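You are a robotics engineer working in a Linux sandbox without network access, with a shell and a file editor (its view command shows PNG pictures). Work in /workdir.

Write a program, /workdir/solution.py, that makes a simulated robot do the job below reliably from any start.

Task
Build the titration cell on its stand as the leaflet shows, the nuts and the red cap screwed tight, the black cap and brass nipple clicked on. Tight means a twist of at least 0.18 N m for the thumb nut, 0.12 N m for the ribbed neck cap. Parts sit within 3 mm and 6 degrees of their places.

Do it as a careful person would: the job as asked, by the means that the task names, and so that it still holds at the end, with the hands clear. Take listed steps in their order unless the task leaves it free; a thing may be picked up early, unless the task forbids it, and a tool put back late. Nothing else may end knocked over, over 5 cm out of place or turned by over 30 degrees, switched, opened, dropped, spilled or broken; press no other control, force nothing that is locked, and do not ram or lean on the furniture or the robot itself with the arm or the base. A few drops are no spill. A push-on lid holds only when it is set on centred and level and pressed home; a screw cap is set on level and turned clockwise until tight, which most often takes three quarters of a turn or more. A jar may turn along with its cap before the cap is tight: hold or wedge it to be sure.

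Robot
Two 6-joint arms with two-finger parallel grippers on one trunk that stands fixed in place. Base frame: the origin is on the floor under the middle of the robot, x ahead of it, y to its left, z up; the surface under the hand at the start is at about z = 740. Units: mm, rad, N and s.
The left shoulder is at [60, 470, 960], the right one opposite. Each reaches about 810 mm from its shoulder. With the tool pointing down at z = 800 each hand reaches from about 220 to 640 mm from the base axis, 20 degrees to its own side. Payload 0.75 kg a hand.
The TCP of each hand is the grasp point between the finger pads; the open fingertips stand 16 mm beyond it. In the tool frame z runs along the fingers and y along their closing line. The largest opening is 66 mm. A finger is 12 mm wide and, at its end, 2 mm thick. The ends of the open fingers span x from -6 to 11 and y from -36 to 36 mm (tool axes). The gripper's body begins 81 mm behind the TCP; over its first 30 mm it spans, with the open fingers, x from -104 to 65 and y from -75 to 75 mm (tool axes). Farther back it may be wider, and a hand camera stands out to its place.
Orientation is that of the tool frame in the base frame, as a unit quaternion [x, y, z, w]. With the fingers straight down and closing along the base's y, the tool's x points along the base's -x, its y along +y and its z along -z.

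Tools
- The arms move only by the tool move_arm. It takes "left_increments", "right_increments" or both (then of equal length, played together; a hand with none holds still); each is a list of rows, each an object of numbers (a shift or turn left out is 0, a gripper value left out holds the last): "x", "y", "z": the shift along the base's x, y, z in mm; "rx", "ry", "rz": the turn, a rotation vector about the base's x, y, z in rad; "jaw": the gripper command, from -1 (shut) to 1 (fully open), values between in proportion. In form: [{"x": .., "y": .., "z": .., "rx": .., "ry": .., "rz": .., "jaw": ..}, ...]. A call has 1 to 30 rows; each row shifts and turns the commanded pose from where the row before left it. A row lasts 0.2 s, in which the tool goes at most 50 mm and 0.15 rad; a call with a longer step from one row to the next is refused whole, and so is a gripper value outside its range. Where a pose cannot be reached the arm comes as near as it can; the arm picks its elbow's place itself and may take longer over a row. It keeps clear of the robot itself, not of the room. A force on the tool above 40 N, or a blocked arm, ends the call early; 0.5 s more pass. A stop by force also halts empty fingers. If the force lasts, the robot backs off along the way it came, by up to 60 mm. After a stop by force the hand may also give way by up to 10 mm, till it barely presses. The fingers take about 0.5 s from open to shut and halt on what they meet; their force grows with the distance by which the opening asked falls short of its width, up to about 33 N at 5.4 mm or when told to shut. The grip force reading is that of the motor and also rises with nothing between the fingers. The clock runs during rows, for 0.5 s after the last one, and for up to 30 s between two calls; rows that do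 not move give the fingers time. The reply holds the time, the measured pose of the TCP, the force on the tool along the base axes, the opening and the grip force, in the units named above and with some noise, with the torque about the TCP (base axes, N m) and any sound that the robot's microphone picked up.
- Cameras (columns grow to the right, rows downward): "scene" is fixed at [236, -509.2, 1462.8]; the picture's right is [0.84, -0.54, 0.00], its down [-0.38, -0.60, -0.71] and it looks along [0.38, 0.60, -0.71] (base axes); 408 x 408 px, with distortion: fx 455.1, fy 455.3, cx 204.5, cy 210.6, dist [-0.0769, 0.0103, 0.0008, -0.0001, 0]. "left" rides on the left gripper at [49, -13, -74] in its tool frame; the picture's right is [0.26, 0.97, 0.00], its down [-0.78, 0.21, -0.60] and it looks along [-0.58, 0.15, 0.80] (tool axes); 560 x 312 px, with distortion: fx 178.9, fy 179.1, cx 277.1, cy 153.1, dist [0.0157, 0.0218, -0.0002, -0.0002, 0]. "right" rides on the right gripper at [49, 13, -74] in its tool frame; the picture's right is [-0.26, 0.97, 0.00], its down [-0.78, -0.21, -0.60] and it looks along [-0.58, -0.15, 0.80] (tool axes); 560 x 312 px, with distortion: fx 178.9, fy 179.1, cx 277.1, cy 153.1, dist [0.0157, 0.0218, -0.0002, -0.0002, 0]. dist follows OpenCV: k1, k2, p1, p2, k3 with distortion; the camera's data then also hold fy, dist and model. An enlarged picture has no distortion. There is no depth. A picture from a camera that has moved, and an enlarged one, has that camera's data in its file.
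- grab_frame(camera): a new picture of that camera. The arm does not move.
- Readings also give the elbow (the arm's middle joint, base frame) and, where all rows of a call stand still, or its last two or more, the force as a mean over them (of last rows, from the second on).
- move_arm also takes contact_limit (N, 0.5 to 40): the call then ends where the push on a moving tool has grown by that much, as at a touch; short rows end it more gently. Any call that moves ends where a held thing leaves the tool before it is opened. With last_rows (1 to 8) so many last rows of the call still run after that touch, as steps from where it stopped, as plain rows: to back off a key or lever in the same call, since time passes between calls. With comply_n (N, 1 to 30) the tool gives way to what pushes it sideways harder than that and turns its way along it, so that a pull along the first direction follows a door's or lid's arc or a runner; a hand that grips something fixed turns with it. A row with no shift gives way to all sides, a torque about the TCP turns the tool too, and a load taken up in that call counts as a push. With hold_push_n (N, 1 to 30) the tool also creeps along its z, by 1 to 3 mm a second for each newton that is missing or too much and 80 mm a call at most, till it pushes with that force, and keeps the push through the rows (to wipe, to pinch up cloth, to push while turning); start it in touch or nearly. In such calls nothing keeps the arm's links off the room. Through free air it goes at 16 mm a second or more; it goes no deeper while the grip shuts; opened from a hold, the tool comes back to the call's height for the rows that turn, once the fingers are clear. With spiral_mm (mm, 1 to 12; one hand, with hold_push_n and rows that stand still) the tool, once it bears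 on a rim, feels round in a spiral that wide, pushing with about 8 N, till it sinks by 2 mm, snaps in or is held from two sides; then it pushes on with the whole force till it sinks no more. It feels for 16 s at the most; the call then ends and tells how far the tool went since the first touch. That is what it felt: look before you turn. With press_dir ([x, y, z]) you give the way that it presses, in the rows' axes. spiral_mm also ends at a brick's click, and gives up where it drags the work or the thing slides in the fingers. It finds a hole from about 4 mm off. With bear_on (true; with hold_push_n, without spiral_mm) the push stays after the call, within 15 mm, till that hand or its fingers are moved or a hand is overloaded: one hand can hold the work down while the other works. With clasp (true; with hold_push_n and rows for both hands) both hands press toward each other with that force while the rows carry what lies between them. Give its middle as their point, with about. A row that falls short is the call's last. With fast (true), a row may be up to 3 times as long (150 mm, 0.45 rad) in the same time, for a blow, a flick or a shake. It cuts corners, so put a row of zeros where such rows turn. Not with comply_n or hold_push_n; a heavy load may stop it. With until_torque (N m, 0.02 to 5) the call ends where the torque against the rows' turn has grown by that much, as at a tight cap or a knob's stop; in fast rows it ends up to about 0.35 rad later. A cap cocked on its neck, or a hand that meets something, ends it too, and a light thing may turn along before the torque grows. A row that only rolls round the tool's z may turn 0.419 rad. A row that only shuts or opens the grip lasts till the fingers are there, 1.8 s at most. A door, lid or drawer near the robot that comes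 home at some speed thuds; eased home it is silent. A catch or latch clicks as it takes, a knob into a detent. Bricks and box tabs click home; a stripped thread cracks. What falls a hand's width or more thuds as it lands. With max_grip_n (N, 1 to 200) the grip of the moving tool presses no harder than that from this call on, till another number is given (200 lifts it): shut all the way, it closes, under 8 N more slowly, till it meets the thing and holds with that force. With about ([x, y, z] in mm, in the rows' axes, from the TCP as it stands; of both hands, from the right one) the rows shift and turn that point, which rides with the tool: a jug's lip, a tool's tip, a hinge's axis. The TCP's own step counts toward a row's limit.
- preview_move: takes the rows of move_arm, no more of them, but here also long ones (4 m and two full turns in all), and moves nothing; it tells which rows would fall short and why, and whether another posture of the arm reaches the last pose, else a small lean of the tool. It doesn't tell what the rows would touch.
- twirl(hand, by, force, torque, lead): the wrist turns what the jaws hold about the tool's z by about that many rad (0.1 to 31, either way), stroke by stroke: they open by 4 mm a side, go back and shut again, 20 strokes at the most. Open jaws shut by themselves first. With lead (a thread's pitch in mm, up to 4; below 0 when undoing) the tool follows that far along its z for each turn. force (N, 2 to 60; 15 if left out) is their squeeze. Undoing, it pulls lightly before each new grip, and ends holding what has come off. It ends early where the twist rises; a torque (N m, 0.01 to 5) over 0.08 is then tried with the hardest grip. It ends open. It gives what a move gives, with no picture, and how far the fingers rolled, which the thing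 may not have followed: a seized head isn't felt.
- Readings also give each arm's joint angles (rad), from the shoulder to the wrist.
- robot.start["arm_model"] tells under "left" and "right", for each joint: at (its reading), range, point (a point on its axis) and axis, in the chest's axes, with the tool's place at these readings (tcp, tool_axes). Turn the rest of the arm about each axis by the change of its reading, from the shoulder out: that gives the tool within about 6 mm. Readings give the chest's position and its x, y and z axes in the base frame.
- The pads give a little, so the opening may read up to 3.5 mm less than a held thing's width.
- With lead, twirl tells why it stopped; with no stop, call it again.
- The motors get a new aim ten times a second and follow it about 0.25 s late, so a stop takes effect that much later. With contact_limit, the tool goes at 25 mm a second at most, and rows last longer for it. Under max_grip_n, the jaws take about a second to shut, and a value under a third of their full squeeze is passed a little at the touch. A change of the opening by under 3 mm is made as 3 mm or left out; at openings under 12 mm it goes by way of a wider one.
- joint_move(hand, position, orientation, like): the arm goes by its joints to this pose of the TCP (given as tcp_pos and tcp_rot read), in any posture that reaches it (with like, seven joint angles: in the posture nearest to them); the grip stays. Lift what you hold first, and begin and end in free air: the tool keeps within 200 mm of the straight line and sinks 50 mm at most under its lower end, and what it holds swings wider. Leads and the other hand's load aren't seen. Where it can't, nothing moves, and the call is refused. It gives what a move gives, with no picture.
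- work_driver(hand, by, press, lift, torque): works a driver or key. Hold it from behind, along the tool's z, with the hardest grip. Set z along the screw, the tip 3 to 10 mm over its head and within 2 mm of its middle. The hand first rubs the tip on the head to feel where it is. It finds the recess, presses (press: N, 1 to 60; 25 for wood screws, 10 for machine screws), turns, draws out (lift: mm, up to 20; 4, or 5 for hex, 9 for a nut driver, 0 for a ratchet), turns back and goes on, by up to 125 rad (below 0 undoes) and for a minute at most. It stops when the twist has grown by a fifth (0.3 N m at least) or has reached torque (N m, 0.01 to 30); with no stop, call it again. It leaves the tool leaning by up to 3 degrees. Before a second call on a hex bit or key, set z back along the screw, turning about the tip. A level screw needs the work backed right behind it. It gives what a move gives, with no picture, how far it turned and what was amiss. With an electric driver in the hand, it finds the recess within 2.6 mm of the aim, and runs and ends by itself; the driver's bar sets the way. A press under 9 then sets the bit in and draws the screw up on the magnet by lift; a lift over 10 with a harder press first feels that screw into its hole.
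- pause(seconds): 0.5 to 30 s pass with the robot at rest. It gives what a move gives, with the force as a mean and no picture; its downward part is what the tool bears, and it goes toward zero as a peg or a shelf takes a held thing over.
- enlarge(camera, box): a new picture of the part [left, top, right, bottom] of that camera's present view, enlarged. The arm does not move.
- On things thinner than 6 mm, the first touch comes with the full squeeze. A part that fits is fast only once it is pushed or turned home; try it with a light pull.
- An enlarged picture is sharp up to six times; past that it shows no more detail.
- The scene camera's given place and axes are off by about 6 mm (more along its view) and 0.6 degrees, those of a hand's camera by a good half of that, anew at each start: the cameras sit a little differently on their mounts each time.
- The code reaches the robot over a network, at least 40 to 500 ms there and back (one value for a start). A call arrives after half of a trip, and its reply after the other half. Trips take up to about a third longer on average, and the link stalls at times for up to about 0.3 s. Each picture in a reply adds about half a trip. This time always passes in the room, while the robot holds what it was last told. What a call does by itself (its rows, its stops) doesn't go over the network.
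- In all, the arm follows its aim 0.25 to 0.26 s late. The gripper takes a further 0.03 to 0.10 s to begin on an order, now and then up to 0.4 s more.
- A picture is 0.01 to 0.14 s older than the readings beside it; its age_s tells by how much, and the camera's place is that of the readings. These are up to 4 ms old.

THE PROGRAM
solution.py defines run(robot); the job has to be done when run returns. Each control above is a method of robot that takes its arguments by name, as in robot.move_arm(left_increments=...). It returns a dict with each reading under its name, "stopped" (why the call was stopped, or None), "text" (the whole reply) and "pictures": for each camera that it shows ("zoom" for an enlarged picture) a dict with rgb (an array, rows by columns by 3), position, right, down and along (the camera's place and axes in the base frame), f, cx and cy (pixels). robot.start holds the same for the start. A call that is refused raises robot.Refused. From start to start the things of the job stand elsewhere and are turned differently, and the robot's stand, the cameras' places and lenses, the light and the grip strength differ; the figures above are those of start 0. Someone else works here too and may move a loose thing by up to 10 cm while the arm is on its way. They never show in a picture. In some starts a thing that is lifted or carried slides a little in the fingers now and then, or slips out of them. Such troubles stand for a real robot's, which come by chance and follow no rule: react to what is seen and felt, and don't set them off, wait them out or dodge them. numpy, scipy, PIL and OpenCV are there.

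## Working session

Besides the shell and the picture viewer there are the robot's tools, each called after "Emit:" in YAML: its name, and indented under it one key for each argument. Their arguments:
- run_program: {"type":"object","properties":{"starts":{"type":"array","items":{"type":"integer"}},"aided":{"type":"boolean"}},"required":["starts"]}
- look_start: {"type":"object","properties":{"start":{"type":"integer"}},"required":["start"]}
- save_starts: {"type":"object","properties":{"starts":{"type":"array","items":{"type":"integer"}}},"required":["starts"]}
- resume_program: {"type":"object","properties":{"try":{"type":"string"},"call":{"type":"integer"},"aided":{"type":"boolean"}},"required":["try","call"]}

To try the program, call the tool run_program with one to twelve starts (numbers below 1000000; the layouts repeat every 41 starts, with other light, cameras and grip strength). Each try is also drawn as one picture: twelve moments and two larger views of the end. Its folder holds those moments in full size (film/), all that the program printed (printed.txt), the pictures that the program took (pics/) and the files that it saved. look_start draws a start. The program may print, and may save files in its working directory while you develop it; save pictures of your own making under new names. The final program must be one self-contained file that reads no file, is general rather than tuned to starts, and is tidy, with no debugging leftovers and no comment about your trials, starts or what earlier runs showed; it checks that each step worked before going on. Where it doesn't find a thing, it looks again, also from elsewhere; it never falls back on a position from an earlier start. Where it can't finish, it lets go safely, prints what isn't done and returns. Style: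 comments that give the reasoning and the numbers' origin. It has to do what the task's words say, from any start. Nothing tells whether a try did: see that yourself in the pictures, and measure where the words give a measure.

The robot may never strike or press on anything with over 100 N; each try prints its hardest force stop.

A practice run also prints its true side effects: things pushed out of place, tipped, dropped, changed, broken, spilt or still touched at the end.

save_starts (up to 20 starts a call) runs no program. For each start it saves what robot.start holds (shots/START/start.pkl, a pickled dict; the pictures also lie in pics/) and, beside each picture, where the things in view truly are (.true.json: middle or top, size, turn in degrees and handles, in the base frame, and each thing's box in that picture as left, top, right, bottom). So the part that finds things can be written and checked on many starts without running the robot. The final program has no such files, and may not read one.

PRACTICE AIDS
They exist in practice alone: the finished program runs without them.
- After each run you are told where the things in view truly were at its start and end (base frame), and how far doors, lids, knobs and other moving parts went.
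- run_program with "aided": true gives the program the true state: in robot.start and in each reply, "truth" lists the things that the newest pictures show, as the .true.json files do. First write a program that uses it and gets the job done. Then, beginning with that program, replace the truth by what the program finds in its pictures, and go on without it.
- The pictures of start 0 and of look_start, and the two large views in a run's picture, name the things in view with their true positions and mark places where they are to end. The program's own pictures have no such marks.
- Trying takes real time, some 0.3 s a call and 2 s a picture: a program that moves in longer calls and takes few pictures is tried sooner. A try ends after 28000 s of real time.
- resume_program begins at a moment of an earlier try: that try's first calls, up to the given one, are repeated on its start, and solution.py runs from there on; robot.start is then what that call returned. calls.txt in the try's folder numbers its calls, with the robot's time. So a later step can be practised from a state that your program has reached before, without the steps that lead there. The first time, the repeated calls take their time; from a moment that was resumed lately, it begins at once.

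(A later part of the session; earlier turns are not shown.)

Emit:
run_program:
  starts: [213,221,222,223,224,225,226,227,228,229,230,231]

```text
start 213: the program ran to its end; ended at 1682 s after 1130 calls; force stops 0; side effects: none; picture: runs/080_start213/film.png
truly, at the start (base frame, mm): cell stand middle [496.0, 84.0, 813.0], turned -95.0 degrees; cell cup middle [644.0, 259.0, 777.0], turned -75.0 degrees; cell gasket middle [356.0, 146.0, 745.0], turned -77.0 degrees; cell head middle [356.0, 344.0, 754.0], turned -91.0 degrees; spacer middle [460.0, -97.0, 784.0], turned -68.0 degrees; spacer middle [481.0, -148.0, 784.0], turned -68.0 degrees; small stir bar middle [501.0, -199.0, 756.0], turned -68.0 degrees; joint sleeve middle [409.0, -117.0, 754.0], turned -68.0 degrees; joint sleeve middle [430.0, -168.0, 754.0], turned -68.0 degrees; joint sleeve middle [450.0, -219.0, 754.0], turned -68.0 degrees; septum plug middle [470.0, -270.0, 751.0], turned -68.0 degrees; generator electrode middle [647.0, -127.0, 806.0], turned -92.0 degrees; indicator electrode middle [644.0, -227.0, 810.0], turned -92.0 degrees; gas inlet middle [649.0, -77.0, 807.0], turned -92.0 degrees; bead tube middle [646.0, -177.0, 848.0], turned -92.0 degrees; vent stopper middle [521.0, -250.0, 754.0], turned -68.0 degrees
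truly, at the end (base frame, mm): cell stand middle [404.0, 110.0, 813.0], turned -101.0 degrees; cell cup middle [405.0, 110.0, 817.0], turned -101.0 degrees; cell gasket middle [406.0, 109.0, 854.0], turned -76.0 degrees; cell head middle [404.0, 110.0, 873.0], turned -101.0 degrees; spacer middle [415.0, 165.0, 820.0], turned -83.0 degrees; spacer middle [394.0, 56.0, 820.0], turned -10.0 degrees; joint sleeve middle [418.0, 91.0, 872.0], turned -146.0 degrees; joint sleeve middle [424.0, 123.0, 872.0], turned 4.0 degrees; joint sleeve middle [392.0, 129.0, 872.0], turned 33.0 degrees; septum plug middle [384.0, 97.0, 886.0], turned 21.0 degrees; gas inlet middle [392.0, 129.0, 859.0], turned -64.0 degrees; bead tube middle [425.0, 124.0, 928.0], turned -33.0 degrees; vent stopper middle [425.0, 124.0, 959.0], turned 19.0 degrees; thumb nut middle [394.0, 56.0, 881.0], turned -117.0 degrees; thumb nut middle [414.0, 164.0, 881.0], turned -140.0 degrees; ribbed neck cap middle [385.0, 97.0, 887.0], turned 177.0 degrees
ALL DONE []

start 221: the program ran to its end; ended at 1576 s after 1047 calls; force stops 0; side effects: none; picture: runs/080_start221/film.png
truly, at the start (base frame, mm): cell stand middle [492.0, 90.0, 813.0], turned -107.0 degrees; cell cup middle [641.0, 249.0, 777.0], turned -97.0 degrees; cell gasket middle [445.0, 234.0, 745.0], turned -92.0 degrees; cell head middle [442.0, 373.0, 754.0], turned -120.0 degrees; spacer middle [543.0, -54.0, 784.0], turned -88.0 degrees; spacer middle [544.0, -109.0, 784.0], turned -88.0 degrees; small stir bar middle [546.0, -164.0, 756.0], turned -88.0 degrees; joint sleeve middle [488.0, -55.0, 754.0], turned -88.0 degrees; joint sleeve middle [489.0, -110.0, 754.0], turned -88.0 degrees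; joint sleeve middle [491.0, -165.0, 754.0], turned -88.0 degrees; septum plug middle [492.0, -220.0, 751.0], turned -88.0 degrees; generator electrode middle [665.0, -141.0, 806.0], turned -99.0 degrees; indicator electrode middle [649.0, -240.0, 810.0], turned -99.0 degrees; gas inlet middle [673.0, -91.0, 807.0], turned -99.0 degrees; bead tube middle [657.0, -190.0, 848.0], turned -99.0 degrees; vent stopper middle [547.0, -219.0, 754.0], turned -88.0 degrees
truly, at the end (base frame, mm): cell stand middle [381.0, 75.0, 813.0], turned -105.0 degrees; cell cup middle [382.0, 75.0, 817.0], turned -124.0 degrees; cell gasket middle [382.0, 75.0, 854.0], turned -109.0 degrees; cell head middle [381.0, 75.0, 873.0], turned -105.0 degrees; spacer middle [367.0, 22.0, 820.0], turned -67.0 degrees; small stir bar middle [383.0, 75.0, 788.0], turned 165.0 degrees; joint sleeve middle [393.0, 55.0, 872.0], turned -141.0 degrees; joint sleeve middle [401.0, 86.0, 872.0], turned -134.0 degrees; joint sleeve middle [370.0, 95.0, 872.0], turned -90.0 degrees; septum plug middle [361.0, 63.0, 886.0], turned -99.0 degrees; generator electrode middle [402.0, 86.0, 859.0], turned -18.0 degrees; indicator electrode middle [393.0, 55.0, 862.0], turned -55.0 degrees; gas inlet middle [370.0, 95.0, 859.0], turned -55.0 degrees; bead tube middle [402.0, 87.0, 928.0], turned -66.0 degrees; vent stopper middle [401.0, 87.0, 959.0], turned -96.0 degrees; thumb nut middle [395.0, 128.0, 881.0], turned -135.0 degrees
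ALL DONE []

start 222: the program ran to its end; ended at 2145 s after 1082 calls; force stops 0; side effects: none; picture: runs/080_start222/film.png
truly, at the start (base frame, mm): cell stand middle [513.0, 78.0, 813.0], turned -92.0 degrees; cell cup middle [608.0, 243.0, 777.0], turned -78.0 degrees; cell gasket middle [332.0, 127.0, 745.0], turned -63.0 degrees; cell head middle [481.0, 365.0, 754.0], turned -83.0 degrees; spacer middle [503.0, -100.0, 784.0], turned -108.0 degrees; spacer middle [486.0, -153.0, 784.0], turned -108.0 degrees; small stir bar middle [469.0, -205.0, 756.0], turned -108.0 degrees; joint sleeve middle [451.0, -84.0, 754.0], turned -108.0 degrees; joint sleeve middle [434.0, -136.0, 754.0], turned -108.0 degrees; joint sleeve middle [417.0, -188.0, 754.0], turned -108.0 degrees; septum plug middle [400.0, -241.0, 751.0], turned -108.0 degrees; generator electrode middle [606.0, -142.0, 806.0], turned -78.0 degrees; indicator electrode middle [627.0, -240.0, 810.0], turned -78.0 degrees; gas inlet middle [595.0, -93.0, 807.0], turned -78.0 degrees; bead tube middle [616.0, -191.0, 848.0], turned -78.0 degrees; vent stopper middle [452.0, -257.0, 754.0], turned -108.0 degrees
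truly, at the end (base frame, mm): cell stand middle [408.0, 106.0, 813.0], turned -88.0 degrees; cell cup middle [409.0, 107.0, 817.0], turned -169.0 degrees; cell gasket middle [408.0, 107.0, 854.0], turned -56.0 degrees; cell head middle [408.0, 107.0, 873.0], turned -88.0 degrees; spacer middle [410.0, 52.0, 820.0], turned -49.0 degrees; small stir bar middle [410.0, 108.0, 788.0], turned 3.0 degrees; joint sleeve middle [426.0, 92.0, 872.0], turned 167.0 degrees; joint sleeve middle [425.0, 125.0, 872.0], turned -42.0 degrees; joint sleeve middle [392.0, 123.0, 872.0], turned -11.0 degrees; septum plug middle [392.0, 90.0, 886.0], turned -28.0 degrees; generator electrode middle [425.0, 125.0, 859.0], turned -11.0 degrees; indicator electrode middle [426.0, 92.0, 862.0], turned -44.0 degrees; gas inlet middle [392.0, 123.0, 859.0], turned -15.0 degrees; bead tube middle [424.0, 125.0, 928.0], turned -3.0 degrees; vent stopper middle [424.0, 125.0, 959.0], turned -12.0 degrees; thumb nut middle [406.0, 161.0, 881.0], turned -132.0 degrees
ALL DONE []

start 223: the program ran to its end; ended at 1815 s after 1115 calls; force stops 0; side effects: none; picture: runs/080_start223/film.png
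truly, at the start (base frame, mm): cell stand middle [448.0, 64.0, 813.0], turned -84.0 degrees; cell cup middle [584.0, 106.0, 777.0], turned -70.0 degrees; cell gasket middle [361.0, 222.0, 745.0], turned -54.0 degrees; cell head middle [477.0, 392.0, 754.0], turned -113.0 degrees; spacer middle [496.0, -102.0, 784.0], turned -104.0 degrees; spacer middle [483.0, -156.0, 784.0], turned -104.0 degrees; small stir bar middle [470.0, -209.0, 756.0], turned -104.0 degrees; joint sleeve middle [443.0, -89.0, 754.0], turned -104.0 degrees; joint sleeve middle [430.0, -143.0, 754.0], turned -104.0 degrees; joint sleeve middle [417.0, -196.0, 754.0], turned -104.0 degrees; septum plug middle [404.0, -250.0, 751.0], turned -104.0 degrees; generator electrode middle [625.0, -98.0, 806.0], turned -102.0 degrees; indicator electrode middle [604.0, -196.0, 810.0], turned -102.0 degrees; gas inlet middle [635.0, -49.0, 807.0], turned -102.0 degrees; bead tube middle [615.0, -147.0, 848.0], turned -102.0 degrees; vent stopper middle [458.0, -263.0, 754.0], turned -104.0 degrees
truly, at the end (base frame, mm): cell stand middle [373.0, 34.0, 813.0], turned -89.0 degrees; cell cup middle [373.0, 34.0, 817.0], turned -78.0 degrees; cell gasket middle [374.0, 34.0, 854.0], turned -51.0 degrees; cell head middle [372.0, 33.0, 873.0], turned -89.0 degrees; spacer middle [372.0, 89.0, 820.0], turned -107.0 degrees; spacer middle [374.0, -21.0, 820.0], turned -84.0 degrees; small stir bar middle [375.0, 33.0, 788.0], turned -180.0 degrees; joint sleeve middle [390.0, 18.0, 872.0], turned -162.0 degrees; joint sleeve middle [389.0, 51.0, 872.0], turned -134.0 degrees; joint sleeve middle [356.0, 50.0, 872.0], turned -105.0 degrees; septum plug middle [357.0, 17.0, 886.0], turned -116.0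 degrees; generator electrode middle [390.0, 51.0, 859.0], turned -2.0 degrees; indicator electrode middle [390.0, 18.0, 862.0], turned -84.0 degrees; gas inlet middle [357.0, 50.0, 859.0], turned -132.0 degrees; bead tube middle [390.0, 51.0, 928.0], turned -74.0 degrees; vent stopper middle [390.0, 51.0, 959.0], turned -132.0 degrees
ALL DONE []

start 224: the program ran to its end; ended at 1754 s after 1127 calls; force stops 0; side effects: none; picture: runs/080_start224/film.png
truly, at the start (base frame, mm): cell stand middle [487.0, 62.0, 813.0], turned -104.0 degrees; cell cup middle [616.0, 232.0, 777.0], turned -113.0 degrees; cell gasket middle [402.0, 228.0, 745.0], turned -64.0 degrees; cell head middle [381.0, 397.0, 754.0], turned -98.0 degrees; spacer middle [467.0, -105.0, 784.0], turned -96.0 degrees; spacer middle [462.0, -160.0, 784.0], turned -96.0 degrees; small stir bar middle [457.0, -214.0, 756.0], turned -96.0 degrees; joint sleeve middle [413.0, -99.0, 754.0], turned -96.0 degrees; joint sleeve middle [407.0, -154.0, 754.0], turned -96.0 degrees; joint sleeve middle [402.0, -209.0, 754.0], turned -96.0 degrees; septum plug middle [397.0, -264.0, 751.0], turned -96.0 degrees; generator electrode middle [598.0, -163.0, 806.0], turned -75.0 degrees; indicator electrode middle [623.0, -260.0, 810.0], turned -75.0 degrees; gas inlet middle [585.0, -115.0, 807.0], turned -75.0 degrees; bead tube middle [611.0, -211.0, 848.0], turned -75.0 degrees; vent stopper middle [451.0, -269.0, 754.0], turned -96.0 degrees
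truly, at the end (base frame, mm): cell stand middle [408.0, 93.0, 813.0], turned -106.0 degrees; cell cup middle [409.0, 93.0, 817.0], turned 146.0 degrees; cell gasket middle [409.0, 93.0, 854.0], turned -75.0 degrees; cell head middle [407.0, 93.0, 873.0], turned -106.0 degrees; spacer middle [393.0, 40.0, 820.0], turned -116.0 degrees; small stir bar middle [408.0, 91.0, 788.0], turned 164.0 degrees; joint sleeve middle [419.0, 72.0, 872.0], turned -61.0 degrees; joint sleeve middle [428.0, 104.0, 872.0], turned -152.0 degrees; joint sleeve middle [397.0, 113.0, 872.0], turned -121.0 degrees; septum plug middle [387.0, 81.0, 886.0], turned -125.0 degrees; generator electrode middle [429.0, 104.0, 859.0], turned 4.0 degrees; indicator electrode middle [419.0, 71.0, 862.0], turned -52.0 degrees; gas inlet middle [397.0, 113.0, 859.0], turned -74.0 degrees; bead tube middle [429.0, 104.0, 928.0], turned -86.0 degrees; vent stopper middle [428.0, 104.0, 959.0], turned -119.0 degrees; thumb nut middle [393.0, 40.0, 881.0], turned 179.0 degrees
ALL DONE []

start 225: the program ran to its end; ended at 2157 s after 1095 calls; force stops 0; side effects: none; picture: runs/080_start225/film.png
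truly, at the start (base frame, mm): cell stand middle [463.0, 87.0, 813.0], turned -66.0 degrees; cell cup middle [619.0, 177.0, 777.0], turned -116.0 degrees; cell gasket middle [426.0, 238.0, 745.0], turned -90.0 degrees; cell head middle [431.0, 405.0, 754.0], turned -102.0 degrees; spacer middle [546.0, -122.0, 784.0], turned -116.0 degrees; spacer middle [522.0, -171.0, 784.0], turned -116.0 degrees; small stir bar middle [498.0, -220.0, 756.0], turned -116.0 degrees; joint sleeve middle [497.0, -97.0, 754.0], turned -116.0 degrees; joint sleeve middle [473.0, -147.0, 754.0], turned -116.0 degrees; joint sleeve middle [448.0, -196.0, 754.0], turned -116.0 degrees; septum plug middle [424.0, -245.0, 751.0], turned -116.0 degrees; generator electrode middle [659.0, -161.0, 806.0], turned -98.0 degrees; indicator electrode middle [644.0, -260.0, 810.0], turned -98.0 degrees; gas inlet middle [666.0, -111.0, 807.0], turned -98.0 degrees; bead tube middle [652.0, -210.0, 848.0], turned -98.0 degrees; vent stopper middle [473.0, -270.0, 754.0], turned -116.0 degrees
truly, at the end (base frame, mm): cell stand middle [372.0, -9.0, 813.0], turned -59.0 degrees; cell cup middle [373.0, -9.0, 817.0], turned -145.0 degrees; cell gasket middle [372.0, -9.0, 854.0], turned -156.0 degrees; cell head middle [372.0, -9.0, 873.0], turned -59.0 degrees; spacer middle [344.0, 39.0, 820.0], turned -92.0 degrees; spacer middle [401.0, -56.0, 820.0], turned -100.0 degrees; small stir bar middle [372.0, -8.0, 788.0], turned -150.0 degrees; joint sleeve middle [394.0, -15.0, 872.0], turned -136.0 degrees; joint sleeve middle [378.0, 15.0, 872.0], turned -75.0 degrees; joint sleeve middle [350.0, -3.0, 872.0], turned -41.0 degrees; septum plug middle [366.0, -31.0, 886.0], turned -94.0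 degrees; generator electrode middle [378.0, 15.0, 859.0], turned -69.0 degrees; gas inlet middle [350.0, -3.0, 859.0], turned -33.0 degrees; bead tube middle [378.0, 15.0, 928.0], turned -65.0 degrees; vent stopper middle [378.0, 16.0, 959.0], turned -45.0 degrees; thumb nut middle [400.0, -56.0, 881.0], turned -147.0 degrees
ALL DONE []

start 226: the program ran to its end; ended at 1652 s after 1051 calls; force stops 0; side effects: none; picture: runs/080_start226/film.png
truly, at the start (base frame, mm): cell stand middle [501.0, 83.0, 813.0], turned -75.0 degrees; cell cup middle [664.0, 143.0, 777.0], turned -104.0 degrees; cell gasket middle [463.0, 234.0, 745.0], turned -96.0 degrees; cell head middle [352.0, 299.0, 754.0], turned -80.0 degrees; spacer middle [524.0, -85.0, 784.0], turned -108.0 degrees; spacer middle [507.0, -137.0, 784.0], turned -108.0 degrees; small stir bar middle [490.0, -189.0, 756.0], turned -108.0 degrees; joint sleeve middle [471.0, -68.0, 754.0], turned -108.0 degrees; joint sleeve middle [455.0, -120.0, 754.0], turned -108.0 degrees; joint sleeve middle [438.0, -172.0, 754.0], turned -108.0 degrees; septum plug middle [421.0, -224.0, 751.0], turned -108.0 degrees; generator electrode middle [657.0, -50.0, 806.0], turned -89.0 degrees; indicator electrode middle [659.0, -150.0, 810.0], turned -89.0 degrees; gas inlet middle [656.0, 0.0, 807.0], turned -89.0 degrees; bead tube middle [658.0, -100.0, 848.0], turned -89.0 degrees; vent stopper middle [473.0, -241.0, 754.0], turned -108.0 degrees
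truly, at the end (base frame, mm): cell stand middle [380.0, 92.0, 813.0], turned -77.0 degrees; cell cup middle [380.0, 92.0, 817.0], turned -84.0 degrees; cell gasket middle [380.0, 92.0, 854.0], turned -117.0 degrees; cell head middle [380.0, 93.0, 873.0], turned -77.0 degrees; spacer middle [367.0, 145.0, 820.0], turned -46.0 degrees; spacer middle [392.0, 39.0, 820.0], turned -114.0 degrees; small stir bar middle [381.0, 94.0, 788.0], turned 14.0 degrees; joint sleeve middle [400.0, 81.0, 872.0], turned 178.0 degrees; joint sleeve middle [393.0, 113.0, 872.0], turned -123.0 degrees; joint sleeve middle [361.0, 105.0, 872.0], turned -92.0 degrees; generator electrode middle [393.0, 113.0, 859.0], turned -26.0 degrees; indicator electrode middle [401.0, 81.0, 862.0], turned -83.0 degrees; gas inlet middle [362.0, 105.0, 859.0], turned -139.0 degrees; bead tube middle [393.0, 114.0, 928.0], turned -60.0 degrees; vent stopper middle [393.0, 114.0, 959.0], turned -138.0 degrees; thumb nut middle [367.0, 146.0, 881.0], turned -174.0 degrees
ALL DONE []

start 227: the program ran to its end; ended at 1681 s after 1135 calls; force stops 0; side effects: none; picture: runs/080_start227/film.png
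truly, at the start (base frame, mm): cell stand middle [449.0, 61.0, 813.0], turned -95.0 degrees; cell cup middle [640.0, 166.0, 777.0], turned -98.0 degrees; cell gasket middle [417.0, 233.0, 745.0], turned -58.0 degrees; cell head middle [439.0, 380.0, 754.0], turned -108.0 degrees; spacer middle [499.0, -70.0, 784.0], turned -76.0 degrees; spacer middle [512.0, -123.0, 784.0], turned -76.0 degrees; small stir bar middle [525.0, -177.0, 756.0], turned -76.0 degrees; joint sleeve middle [446.0, -83.0, 754.0], turned -76.0 degrees; joint sleeve middle [459.0, -136.0, 754.0], turned -76.0 degrees; joint sleeve middle [472.0, -190.0, 754.0], turned -76.0 degrees; septum plug middle [485.0, -243.0, 751.0], turned -76.0 degrees; generator electrode middle [638.0, -58.0, 806.0], turned -74.0 degrees; indicator electrode middle [665.0, -155.0, 810.0], turned -74.0 degrees; gas inlet middle [624.0, -10.0, 807.0], turned -74.0 degrees; bead tube middle [651.0, -107.0, 848.0], turned -74.0 degrees; vent stopper middle [538.0, -230.0, 754.0], turned -76.0 degrees
truly, at the end (base frame, mm): cell stand middle [407.0, 92.0, 813.0], turned -110.0 degrees; cell cup middle [407.0, 92.0, 817.0], turned 153.0 degrees; cell gasket middle [407.0, 91.0, 854.0], turned -64.0 degrees; cell head middle [407.0, 91.0, 873.0], turned -110.0 degrees; spacer middle [426.0, 143.0, 820.0], turned -108.0 degrees; spacer middle [388.0, 41.0, 820.0], turned -83.0 degrees; small stir bar middle [407.0, 92.0, 788.0], turned 160.0 degrees; joint sleeve middle [418.0, 71.0, 872.0], turned -35.0 degrees; joint sleeve middle [428.0, 102.0, 872.0], turned -125.0 degrees; joint sleeve middle [398.0, 112.0, 872.0], turned -96.0 degrees; septum plug middle [386.0, 82.0, 886.0], turned -102.0 degrees; generator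 electrode middle [428.0, 103.0, 859.0], turned -30.0 degrees; indicator electrode middle [418.0, 70.0, 862.0], turned -32.0 degrees; gas inlet middle [398.0, 112.0, 859.0], turned -111.0 degrees; bead tube middle [428.0, 102.0, 928.0], turned -48.0 degrees; vent stopper middle [428.0, 103.0, 959.0], turned -92.0 degrees
ALL DONE []

start 228: the program ran to its end; ended at 1933 s after 1093 calls; force stops 0; side effects: none; picture: runs/080_start228/film.png
truly, at the start (base frame, mm): cell stand middle [497.0, 63.0, 813.0], turned -92.0 degrees; cell cup middle [616.0, 243.0, 777.0], turned -82.0 degrees; cell gasket middle [350.0, 160.0, 745.0], turned -119.0 degrees; cell head middle [416.0, 412.0, 754.0], turned -98.0 degrees; spacer middle [446.0, -118.0, 784.0], turned -117.0 degrees; spacer middle [420.0, -167.0, 784.0], turned -117.0 degrees; small stir bar middle [395.0, -215.0, 756.0], turned -117.0 degrees; joint sleeve middle [397.0, -92.0, 754.0], turned -117.0 degrees; joint sleeve middle [371.0, -141.0, 754.0], turned -117.0 degrees; joint sleeve middle [346.0, -190.0, 754.0], turned -117.0 degrees; septum plug middle [321.0, -239.0, 751.0], turned -117.0 degrees; generator electrode middle [594.0, -171.0, 806.0], turned -79.0 degrees; indicator electrode middle [614.0, -269.0, 810.0], turned -79.0 degrees; gas inlet middle [584.0, -122.0, 807.0], turned -79.0 degrees; bead tube middle [604.0, -220.0, 848.0], turned -79.0 degrees; vent stopper middle [370.0, -264.0, 754.0], turned -117.0 degrees
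truly, at the end (base frame, mm): cell stand middle [401.0, 104.0, 813.0], turned -103.0 degrees; cell cup middle [401.0, 103.0, 817.0], turned -98.0 degrees; cell gasket middle [402.0, 103.0, 854.0], turned -123.0 degrees; cell head middle [401.0, 103.0, 873.0], turned -103.0 degrees; spacer middle [413.0, 157.0, 820.0], turned -143.0 degrees; spacer middle [389.0, 51.0, 820.0], turned -140.0 degrees; small stir bar middle [401.0, 102.0, 788.0], turned 167.0 degrees; joint sleeve middle [414.0, 83.0, 872.0], turned -88.0 degrees; joint sleeve middle [422.0, 115.0, 872.0], turned -118.0 degrees; joint sleeve middle [389.0, 123.0, 872.0], turned -145.0 degrees; generator electrode middle [422.0, 115.0, 859.0], turned -9.0 degrees; indicator electrode middle [414.0, 83.0, 862.0], turned -57.0 degrees; gas inlet middle [389.0, 123.0, 859.0], turned -75.0 degrees; bead tube middle [422.0, 115.0, 928.0], turned -85.0 degrees; vent stopper middle [422.0, 115.0, 959.0], turned -172.0 degrees; thumb nut middle [413.0, 158.0, 881.0], turned 179.0 degrees
ALL DONE []

start 229: the program ran to its end; ended at 1686 s after 1116 calls; force stops 0; side effects: none; picture: runs/080_start229/film.png
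truly, at the start (base frame, mm): cell stand middle [513.0, 61.0, 813.0], turned -107.0 degrees; cell cup middle [633.0, 229.0, 777.0], turned -65.0 degrees; cell gasket middle [429.0, 251.0, 745.0], turned -96.0 degrees; cell head middle [453.0, 398.0, 754.0], turned -93.0 degrees; spacer middle [496.0, -119.0, 784.0], turned -113.0 degrees; spacer middle [475.0, -169.0, 784.0], turned -113.0 degrees; small stir bar middle [453.0, -220.0, 756.0], turned -113.0 degrees; joint sleeve middle [445.0, -97.0, 754.0], turned -113.0 degrees; joint sleeve middle [424.0, -148.0, 754.0], turned -113.0 degrees; joint sleeve middle [403.0, -199.0, 754.0], turned -113.0 degrees; septum plug middle [381.0, -250.0, 751.0], turned -113.0 degrees; generator electrode middle [629.0, -140.0, 806.0], turned -111.0 degrees; indicator electrode middle [592.0, -233.0, 810.0], turned -111.0 degrees; gas inlet middle [647.0, -93.0, 807.0], turned -111.0 degrees; bead tube middle [610.0, -186.0, 848.0], turned -111.0 degrees; vent stopper middle [432.0, -271.0, 754.0], turned -113.0 degrees
truly, at the end (base frame, mm): cell stand middle [410.0, 95.0, 813.0], turned -112.0 degrees; cell cup middle [410.0, 95.0, 817.0], turned -69.0 degrees; cell gasket middle [411.0, 94.0, 854.0], turned -118.0 degrees; cell head middle [410.0, 94.0, 873.0], turned -112.0 degrees; spacer middle [390.0, 44.0, 820.0], turned -134.0 degrees; small stir bar middle [410.0, 94.0, 788.0], turned -25.0 degrees; joint sleeve middle [419.0, 73.0, 872.0], turned 155.0 degrees; joint sleeve middle [432.0, 103.0, 872.0], turned -157.0 degrees; joint sleeve middle [400.0, 116.0, 872.0], turned -127.0 degrees; septum plug middle [388.0, 85.0, 886.0], turned -144.0 degrees; generator electrode middle [432.0, 103.0, 859.0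], turned -32.0 degrees; indicator electrode middle [420.0, 72.0, 862.0], turned -92.0 degrees; gas inlet middle [400.0, 116.0, 859.0], turned -95.0 degrees; bead tube middle [433.0, 103.0, 928.0], turned -106.0 degrees; vent stopper middle [433.0, 103.0, 959.0], turned -132.0 degrees; thumb nut middle [430.0, 146.0, 881.0], turned -119.0 degrees
ALL DONE []

start 230: the program ran to its end; ended at 1836 s after 1105 calls; force stops 0; side effects: none; picture: runs/080_start230/film.png
truly, at the start (base frame, mm): cell stand middle [470.0, 53.0, 813.0], turned -97.0 degrees; cell cup middle [654.0, 246.0, 777.0], turned -102.0 degrees; cell gasket middle [432.0, 248.0, 745.0], turned -79.0 degrees; cell head middle [478.0, 388.0, 754.0], turned -74.0 degrees; spacer middle [524.0, -105.0, 784.0], turned -91.0 degrees; spacer middle [523.0, -160.0, 784.0], turned -91.0 degrees; small stir bar middle [522.0, -215.0, 756.0], turned -91.0 degrees; joint sleeve middle [469.0, -103.0, 754.0], turned -91.0 degrees; joint sleeve middle [468.0, -158.0, 754.0], turned -91.0 degrees; joint sleeve middle [467.0, -213.0, 754.0], turned -91.0 degrees; septum plug middle [466.0, -268.0, 751.0], turned -91.0 degrees; generator electrode middle [650.0, -8.0, 806.0], turned -97.0 degrees; indicator electrode middle [638.0, -107.0, 810.0], turned -97.0 degrees; gas inlet middle [656.0, 42.0, 807.0], turned -97.0 degrees; bead tube middle [644.0, -58.0, 848.0], turned -97.0 degrees; vent stopper middle [521.0, -270.0, 754.0], turned -91.0 degrees
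truly, at the end (base frame, mm): cell stand middle [374.0, 31.0, 813.0], turned -98.0 degrees; cell cup middle [375.0, 31.0, 817.0], turned -143.0 degrees; cell gasket middle [376.0, 31.0, 854.0], turned -111.0 degrees; cell head middle [375.0, 31.0, 873.0], turned -98.0 degrees; spacer middle [367.0, -23.0, 820.0], turned -72.0 degrees; joint sleeve middle [388.0, 13.0, 872.0], turned -113.0 degrees; septum plug middle [357.0, 17.0, 886.0], turned -59.0 degrees; generator electrode middle [394.0, 46.0, 859.0], turned -150.0 degrees; indicator electrode middle [389.0, 13.0, 862.0], turned -88.0 degrees; gas inlet middle [362.0, 50.0, 859.0], turned -132.0 degrees; bead tube middle [395.0, 46.0, 928.0], turned -89.0 degrees; vent stopper middle [395.0, 46.0, 959.0], turned -1.0 degrees; thumb nut middle [382.0, 85.0, 881.0], turned -151.0 degrees; thumb nut middle [367.0, -24.0, 881.0], turned -163.0 degrees; ribbed neck cap middle [356.0, 17.0, 887.0], turned -155.0 degrees; contact cap middle [389.0, 13.0, 915.0], turned -143.0 degrees
ALL DONE []

start 231: the program ran to its end; ended at 1805 s after 1056 calls; force stops 0; side effects: none; picture: runs/080_start231/film.png
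truly, at the start (base frame, mm): cell stand middle [520.0, 58.0, 813.0], turned -81.0 degrees; cell cup middle [654.0, 202.0, 777.0], turned -107.0 degrees; cell gasket middle [414.0, 209.0, 745.0], turned -98.0 degrees; cell head middle [437.0, 407.0, 754.0], turned -109.0 degrees; spacer middle [513.0, -91.0, 784.0], turned -77.0 degrees; spacer middle [525.0, -145.0, 784.0], turned -77.0 degrees; small stir bar middle [537.0, -198.0, 756.0], turned -77.0 degrees; joint sleeve middle [459.0, -103.0, 754.0], turned -77.0 degrees; joint sleeve middle [471.0, -157.0, 754.0], turned -77.0 degrees; joint sleeve middle [483.0, -210.0, 754.0], turned -77.0 degrees; septum plug middle [495.0, -264.0, 751.0], turned -77.0 degrees; generator electrode middle [639.0, -163.0, 806.0], turned -81.0 degrees; indicator electrode middle [655.0, -262.0, 810.0], turned -81.0 degrees; gas inlet middle [631.0, -113.0, 807.0], turned -81.0 degrees; bead tube middle [647.0, -212.0, 848.0], turned -81.0 degrees; vent stopper middle [549.0, -252.0, 754.0], turned -77.0 degrees
truly, at the end (base frame, mm): cell stand middle [364.0, 25.0, 813.0], turned -80.0 degrees; cell cup middle [364.0, 25.0, 817.0], turned 174.0 degrees; cell gasket middle [364.0, 24.0, 854.0], turned -119.0 degrees; cell head middle [364.0, 25.0, 873.0], turned -80.0 degrees; spacer middle [373.0, -28.0, 820.0], turned -59.0 degrees; small stir bar middle [365.0, 25.0, 788.0], turned -171.0 degrees; joint sleeve middle [382.0, 12.0, 872.0], turned -125.0 degrees; joint sleeve middle [378.0, 44.0, 872.0], turned -65.0 degrees; joint sleeve middle [345.0, 38.0, 872.0], turned -27.0 degrees; septum plug middle [351.0, 6.0, 886.0], turned -45.0 degrees; generator electrode middle [378.0, 45.0, 859.0], turned -50.0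 degrees; indicator electrode middle [382.0, 12.0, 862.0], turned -58.0 degrees; gas inlet middle [345.0, 38.0, 859.0], turned -40.0 degrees; bead tube middle [378.0, 45.0, 928.0], turned -46.0 degrees; vent stopper middle [379.0, 45.0, 959.0], turned -93.0 degrees; thumb nut middle [373.0, -29.0, 881.0], turned -176.0 degrees
ALL DONE []
```

```bash
cd /workdir; cat dev/sm.py | head -40; python3 dev/sm.py 080; grep -h "SEATED bar" runs/080_*/log.txt; grep -H -E "LOST|AGAIN" runs/080_*/log.txt | cut -c6-140
```

```text
import sys,glob,re
for d in sorted(glob.glob('/workdir/runs/%s*'%sys.argv[1]),key=lambda d:(d.split('/')[-1][:3],int(d.split('start')[-1]))):
    last=None; out=[]; notes=[]; tw=[]; plan=None
    for l in open(d+'/log.txt'):
        w=l.split()
        if not w: continue
        if 'SAVED' in l and '_over' not in l and w[2]!='lost':
            n=int(w[0]); c=n-(last or n); last=n
            usual={'first_nut':105,'second_nut':105,'red_cap':85,'nipple':70,'black_cap':70,'stir_bar':75}.get(w[2],52)
            if c>usual or notes: out.append('%s@%d(%d)%s'%(w[2],n,c,' '+'; '.join(notes) if notes else ''))
            notes=[]
        elif re.search(r' (AGAIN|LOST|FAILED|NOTE)',l): notes.append(' '.join(w)[:70].replace(' Traceback (most recent call last):',''))
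        elif 'SEATED bar' in l: notes.append(l.split('SEATED')[1].strip())
        elif ' twist ' in l: tw.append(w[2])
        elif ' turned ' in l and tw: notes.append('T'+str(max(tw))+'/%d'%len(tw)); tw=[]
        elif 'TEXT' in l and not re.search('torque grew|heard: snap$|stops so far',l.strip()): notes.append(' '.join(w)[:70]) if sum('TEXT' in x for x in notes)<2 else None
        elif ' plan ' in l and (l.count('(')!=1 or '(-' in l): notes.append(' '.join(w[1:]).replace("'",'').replace(', ',','))
    print(d.split('/')[-1],' | '.join(out))
080_start213 stir_bar@289(60) plan stir bar (-1,right,57) (2,left,90); bar True [-0.5  0.   0. ] 0.40 | first_nut@470(112) T0.36/9 | second_nut@619(149) T0.35/8 | septum@657(38) 650 LOST septum it is not in its place | red_cap@723(66) T0.33/4 | first_sleeve@789(66)
080_start221 stir_bar@260(57) plan stir bar (0,right,46) (2,left,90); bar True [-1.1  0.7  0. ] 0.06 | first_nut@427(100) T0.39/7 | second_nut@528(101) T0.37/12 | red_cap@626(64) T0.33/2 | first_sleeve@661(35) plan first sleeve (-2,left,41) | gas_inlet@877(67) plan gas inlet (-6,right,46) (8,right,57) (1,right,39)
080_start222 stir_bar@287(54) plan stir bar (0,right,57) (2,left,90); bar True [-0.6  0.3 -0. ] 0.90 | first_nut@458(108) T0.45/15 | second_nut@566(108) T0.40/14 | red_cap@694(87) T0.35/12
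080_start223 stir_bar@268(65) plan stir bar (0,right,46) (-6,right,100); 231 LOST stir bar it is not where it was; plan stir bar (-5,right,80) (5,right,90) (-3,right,80); bar True [-0.2  1.8  0. ] 0.32 | gasket@337(69) 298 LOST gasket it is not in its place | first_nut@475(109) T0.41/12 | second_nut@580(105) T0.38/8 | septum@665(85) 617 LOST septum it is not in its place | red_cap@736(71) T0.29/5
080_start224 stir_bar@263(56) plan stir bar (0,right,57) (2,left,90); bar True [1.9 0.3 0. ] -1.01 | first_nut@444(119) 329 LOST first nut it is not where it was; T0.41/12 | second_nut@602(158) T0.38/11 | septum@649(47) 642 LOST septum it is not in its place | red_cap@716(67) T0.39/4 | stopper@1124(59)
080_start225 stand@130(54) 88 TEXT stopped in row 18 (left hand): the arm was blocked; the comman; 89 LOST stand the left arm was stopped on its way; 105 TEXT stopped in row 15 (left hand): the arm was blocked; the comma; 106 LOST stand the left arm was stopped on its way | stir_bar@298(59) plan stir bar (0,right,57) (1,right,90); bar True [-1.4  0.2  0. ] 0.23 | first_nut@461(101) T0.45/9 | second_nut@590(129) T0.46/16 | red_cap@688(67) T0.38/4 | black_cap@1032(62) 973 LOST black cap it is not where it was
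080_start226 stir_bar@265(55) plan stir bar (-1,right,46) (2,left,90); bar True [-1.2  0.8  0. ] 0.11 | gasket@301(36) 294 LOST gasket it is not in its place | first_nut@433(100) T0.38/8 | second_nut@537(104) T0.38/8 | septum@583(46) 576 LOST septum it is not in its place | red_cap@662(79) T0.39/4 | generator@827(53) | gas_inlet@901(36) plan gas inlet (-1,left,57)
080_start227 cup@216(46) 174 LOST cup it is not where it was | stir_bar@281(65) plan stir bar (0,right,57) (2,left,90); bar True [-0.2 -0.3  0. ] 0.01 | gasket@345(64) 314 AGAIN gasket | first_nut@496(115) T0.45/15 | second_nut@610(114) T0.41/17 | red_cap@726(85) T0.28/7 | generator@900(57)
080_start228 stir_bar@287(58) plan stir bar (0,right,57) (2,left,90); bar True [1.6 0.2 0. ] -0.08 | first_nut@474(120) T0.39/13 | second_nut@577(103) T0.41/10 | red_cap@678(70) T0.27/5 | stopper@1091(53)
080_start229 stir_bar@263(56) plan stir bar (-1,right,57) (2,left,90); bar True [0.9 0.5 0. ] 0.03 | first_nut@450(119) T0.36/11 | second_nut@580(130) T0.40/8 | red_cap@677(65) T0.40/2 | first_sleeve@747(70) plan first sleeve (-4,left,57) | nipple@1006(77) 933 LOST nipple it is not where it was
080_start230 stir_bar@257(58) plan stir bar (-2,right,46) (1,left,90); bar True [1.4 0.6 0. ] -0.09 | first_nut@420(104) T0.43/8 | second_nut@545(125) 423 LOST second nut it is not where it was; T0.41/12 | septum@589(44) 582 LOST septum it is not in its place | red_cap@676(87) T0.25/5 | generator@868(80) plan generator (-4,left,57)
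080_start231 cup@217(42) 179 LOST cup it is not where it was | stir_bar@275(58) plan stir bar (-1,right,46) (1,left,90); bar True [0.6 0.5 0. ] 0.19 | first_nut@455(104) T0.39/12 | second_nut@569(114) T0.37/11 | red_cap@674(73) T0.40/6
289 SEATED bar True [-0.5  0.   0. ] 0.40
260 SEATED bar True [-1.1  0.7  0. ] 0.06
287 SEATED bar True [-0.6  0.3 -0. ] 0.90
268 SEATED bar True [-0.2  1.8  0. ] 0.32
263 SEATED bar True [1.9 0.3 0. ] -1.01
298 SEATED bar True [-1.4  0.2  0. ] 0.23
265 SEATED bar True [-1.2  0.8  0. ] 0.11
281 SEATED bar True [-0.2 -0.3  0. ] 0.01
287 SEATED bar True [1.6 0.2 0. ] -0.08
263 SEATED bar True [0.9 0.5 0. ] 0.03
257 SEATED bar True [1.4 0.6 0. ] -0.09
275 SEATED bar True [0.6 0.5 0. ] 0.19
080_start213/log.txt:650 LOST septum it is not in its place
080_start223/log.txt:231 LOST stir bar it is not where it was
080_start223/log.txt:298 LOST gasket it is not in its place
080_start223/log.txt:617 LOST septum it is not in its place
080_start224/log.txt:329 LOST first nut it is not where it was
080_start224/log.txt:642 LOST septum it is not in its place
080_start225/log.txt:89 LOST stand the left arm was stopped on its way
080_start225/log.txt:106 LOST stand the left arm was stopped on its way
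080_start225/log.txt:973 LOST black cap it is not where it was
080_start226/log.txt:294 LOST gasket it is not in its place
080_start226/log.txt:576 LOST septum it is not in its place
080_start227/log.txt:174 LOST cup it is not where it was
080_start227/log.txt:314 AGAIN gasket
080_start229/log.txt:933 LOST nipple it is not where it was
080_start230/log.txt:423 LOST second nut it is not where it was
080_start230/log.txt:582 LOST septum it is not in its place
080_start231/log.txt:179 LOST cup it is not where it was
```

```bash
cd /workdir; cat dev/ctx.sh; for a in "213 646 657" "223 613 630" "226 573 583"; do set -- $a; echo "== $1"; bash dev/ctx.sh 080_start$1 $2 $3 | cut -c1-130 | grep -v settle | awk 'NR<=9 || /SEATED|LOST|find/'; done; echo; bash dev/ctx.sh 080_start225 81 130 | cut -c1-230
```

```text
#!/bin/bash
# ctx.sh run a b
awk -v a=$2 -v b=$3 '{n=int($1)} n>=a && n<=b' /workdir/runs/$1/log.txt | grep -v "${4:-   sink\|   lower}" | cut -c1-${5:-170}
== 213
649.223 left septum 0.60 0.64 0.00 [ 75 496   0] d [-0.1  0.7  0.3] [-0.4  0.4  0. ] 0.27s
650.224 right septum 0.45 0.66 0.77 [ 87 557  22] d [-0.  -1.   0.2] [-0.  -0.5  0. ] 0.31s
650 LOST septum it is not in its place
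653.225 left stand 0.64 0.75 0.59 0.62 [201  22  34  15] d [ 0.  -0.3  0.2] [-0.   0.   0.1] 0.61s
653 SAVED lost call 653
655.226 left septum 0.71 [67] d [-1.2  1.6 -3.3] [-0.   0.9 -0. ] 0.06s
655.227 left septum 0.62 [67] d [ 1.   1.4 -3.1] [ 3.7 10.   0. ] 0.04s
655.228 left septum 0.57 [67] d [-0.7 -0.6 -2.1] [5.1 2.  0. ] 0.04s
655.229 left septum 0.61 [67] d [-2.  -0.6 -3.7] [ 6.5 -7.  -0. ] 0.04s
657 SEATED septum [-0.4 -0.5  0.8] 0.73
== 223
616.239 left septum 0.52 0.67 0.64 [ 59 451   5] d [ 0.4 -0.  -0.1] [-0.7  1.4 -0. ] 1.82s
617.240 right septum 0.44 0.64 0.79 [ 90 435   6] d [-0.1 -0.2  0.3] [ 0.9 -0.6 -0.1] 0.44s
617 LOST septum it is not in its place
621.241 left stand 0.61 0.74 0.64 0.00 [184  20  36   0] d [ 0.5 -0.4 -0.3] [-0.  0.  0.] 3.08s
621 SAVED lost call 621
623.242 left septum 0.63 [67] d [-1.2  2.5 -3. ] [-0.2  0.4 -0. ] 0.16s
623.243 left septum 0.61 [67] d [ 1.1  2.4 -3. ] [0.  9.9 0. ] 0.16s
623.244 left septum 0.61 [67] d [-0.6  1.3 -2.3] [9.2 5.3 0. ] 0.17s
623.245 left septum 0.58 [67] d [-2.  -0.1 -3.4] [ 7.8 -3.6 -0. ] 0.14s
625 SEATED septum [-1.6 -0.6  1.6] 1.75
== 226
575.211 left septum 0.59 0.62 0.00 [ 74 435   0] d [0.  0.6 0. ] [-0.4  0.4 -0. ] 0.41s
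576.212 right septum 0.48 0.62 0.00 [ 87 689   0] d [-0.1 -0.5  0.3] [ 0.1 -0.6 -0. ] 0.37s
576 LOST septum it is not in its place
579.213 left stand 0.68 0.75 0.71 0.00 [169  20  36   0] d [ 0.4 -0.4 -0.5] [-0.   0.  -0.1] 0.67s
579 SAVED lost call 579
581.214 left septum 0.69 [67] d [-1.9  1.7 -3.6] [-0.   0.8 -0. ] 0.06s
581.215 left septum 0.64 [67] d [ 0.4  2.3 -3.5] [-2.4  9.5  0. ] 0.05s
581.216 left septum 0.61 [67] d [-0.6  0.4 -3.2] [8.  7.3 0. ] 0.05s
581.217 left septum 0.59 [67] d [-2.  -1.1 -4. ] [ 8.9 -1.9 -0. ] 0.05s
583 SEATED septum [-1.2 -1.   1.1] 0.72

81.94 left stand 0.68 [328] d [ 0.  -0.1 -0.2] [-0. -0.  0.] 0.33s
87 grasped stand 7.80 7.30 [-0.   0.5 -0.3] [ 3.2 -4.3 -0.6]
87    drag 9 [-80.4 -91.7   0. ] [ 3.2 -4.3 -0.6]
88 TEXT stops so far: 1
88 TEXT stopped in row 18 (left hand): the arm was blocked; the commanded pose is now the measured one
89 TEXT stops so far: 1
89 LOST stand the left arm was stopped on its way
90 TEXT stops so far: 1
91 TEXT stops so far: 1
92 TEXT stops so far: 1
93.95 left stand 0.17 [420] d [4.6 1.3 0. ] [ 0. -0.  2.] 0.33s
94 TEXT stops so far: 1
95.96 left stand 0.38 [264] d [-18.  -29.5  -0. ] [-0.   0.   0.4] 0.44s
95.97 left stand 0.39 [261] d [-17.8 -29.6   0.1] [-0.   0.   0.2] 0.29s
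95.98 left stand 0.40 [268] d [-18.2 -30.   -0.2] [ 0.  -0.  -0.3] 0.37s
95.99 left stand 0.42 [264] d [-18.1 -30.1   0.1] [ 0.  -0.   6.5] 0.30s
95.100 left stand 0.51 [256] d [-15.4 -26.8   0.2] [-0.   0.   9.1] 0.32s
95.101 left stand 0.71 [262] d [-17.8 -30.1  -0.6] [-0.   0.   4.7] 0.40s
95.102 left stand 0.71 [262] d [-17.8 -30.1  -0.5] [-0.   0.  -3.8] 0.49s
95.103 left stand 0.71 [261] d [-17.8 -30.   -0.5] [ -0.    0.  -12.3] 0.27s
95.104 left stand 0.36 [262] d [-17.2 -26.9  -0. ] [-0.   0.  -9.4] 0.29s
95.105 left stand 0.33 [263] d [-18.4 -30.2   0. ] [ 0.  -0.   2.6] 0.30s
95.106 left stand 0.33 [259] d [-17.9 -29.5  -0. ] [-0.   0.  -2.2] 0.21s
95.107 left stand 0.71 [262] d [-17.8 -30.1  -0.5] [-0.   0.  -3.8] 0.26s
95 workplace 1.83 [442.6  61.5 740. ] [380.   0. 740.] []
96 TEXT stops so far: 1
97.108 left stand 0.69 [378] d [-0.3  0.5  0.2] [-0.   0.  -0.1] 0.29s
98 TEXT stops so far: 1
99.109 left stand 0.68 [313] d [-0.1 -0.2  0. ] [-0.  0.  0.] 0.73s
100 TEXT stops so far: 1
101 TEXT stops so far: 1
102 TEXT stops so far: 1
103 TEXT stops so far: 1
104 TEXT stops so far: 1
104 grasped stand 7.80 7.30 [0.4 0.2 0.7] [-6.   7.4  0.7]
104    drag 9 [-62.6 -62.1  -0. ] [-6.   7.4  0.7]
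105 TEXT stops so far: 2
105 TEXT stopped in row 15 (left hand): the arm was blocked; the commanded pose is now the measured one
106 TEXT stops so far: 2
106 LOST stand the left arm was stopped on its way
107 TEXT stops so far: 2
108 TEXT stops so far: 2
109 TEXT stops so far: 2
110.110 left stand 0.37 [392] d [-10.1 -14.1   0. ] [-0.1  0.  -2.3] 0.18s
111 TEXT stops so far: 2
112.111 left stand 0.37 [271] d [-12.6 -21.6  -0.2] [ 0.  -0.   1.6] 0.11s
112.112 left stand 0.39 [270] d [-12.3 -21.1  -0.3] [-0.   0.   1.4] 0.08s
112.113 left stand 0.39 [268] d [-12.5 -21.3  -0.1] [ 0.  -0.   4.3] 0.09s
112.114 left stand 0.47 [256] d [-11.7 -20.3  -0.1] [-0.   0.   9.6] 0.10s
112.115 left stand 0.53 [255] d [-12.6 -21.5   0.2] [ 0.  -0.   5.3] 0.07s
112.116 left stand 0.72 [265] d [-12.4 -21.6  -0.5] [-0.  -0.   4.1] 0.07s
112.117 left stand 0.72 [265] d [-12.4 -21.6  -0.5] [-0.  -0.  -4.4] 0.07s
112.118 left stand 0.72 [264] d [-12.4 -21.6  -0.5] [ -0.   -0.  -12.9] 0.09s
112.119 left stand 0.45 [267] d [-12.5 -21.1  -0. ] [  0.    0.  -12.9] 0.08s
112.120 left stand 0.38 [263] d [-12.8 -21.1  -0. ] [-0.  -0.   1.1] 0.16s
112.121 left stand 0.32 [264] d [-11.5 -19.8  -0.3] [-0.  0. -5.] 0.13s
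112.122 left stand 0.72 [265] d [-12.4 -21.6  -0.5] [-0.  -0.  -4.4] 0.12s
112 workplace 1.47 [429.8  40.7 740. ] [380.   0. 740.] []
113 TEXT stops so far: 2
114.123 left stand 0.69 [340] d [-0.3  0.8  0. ] [-0.  0.  0.] 0.34s
115 TEXT stops so far: 2
116.124 left stand 0.69 [294] d [ 0.1 -0.2 -0.2] [-0.  0.  0.] 0.44s
117 TEXT stops so far: 2
118 TEXT stops so far: 2
119 TEXT stops so far: 2
120 TEXT stops so far: 2
121 TEXT stops so far: 2
122 TEXT stops so far: 2
122 grasped stand 7.80 7.30 [-1.1  1.4 -2.3] [-4.5  5.3  1.4]
122    drag 9 [-48.4 -42.8   0. ] [-4.5  5.3  1.4]
123 TEXT stops so far: 2
123    drag 12 [-32.  -21.5   0. ] [ 9.1 17.9 -1.6]
124 TEXT stops so far: 2
124    drag 15 [-1.6 -1.1  0. ] [10.4  9.4 -2. ]
125 TEXT stops so far: 2
126 TEXT stops so far: 2
127 TEXT stops so far: 2
128 TEXT stops so far: 2
129 TEXT stops so far: 2
130.125 right stand 0.71 [415] d [-4.4 -3.1 -0.1] [-0.  0. -1.] 0.44s
130 dragged [-7.9 -4.6  0. ] -57.63
130 SAVED stand call 130
130 plan first spacer (11, 'right', 20)
```

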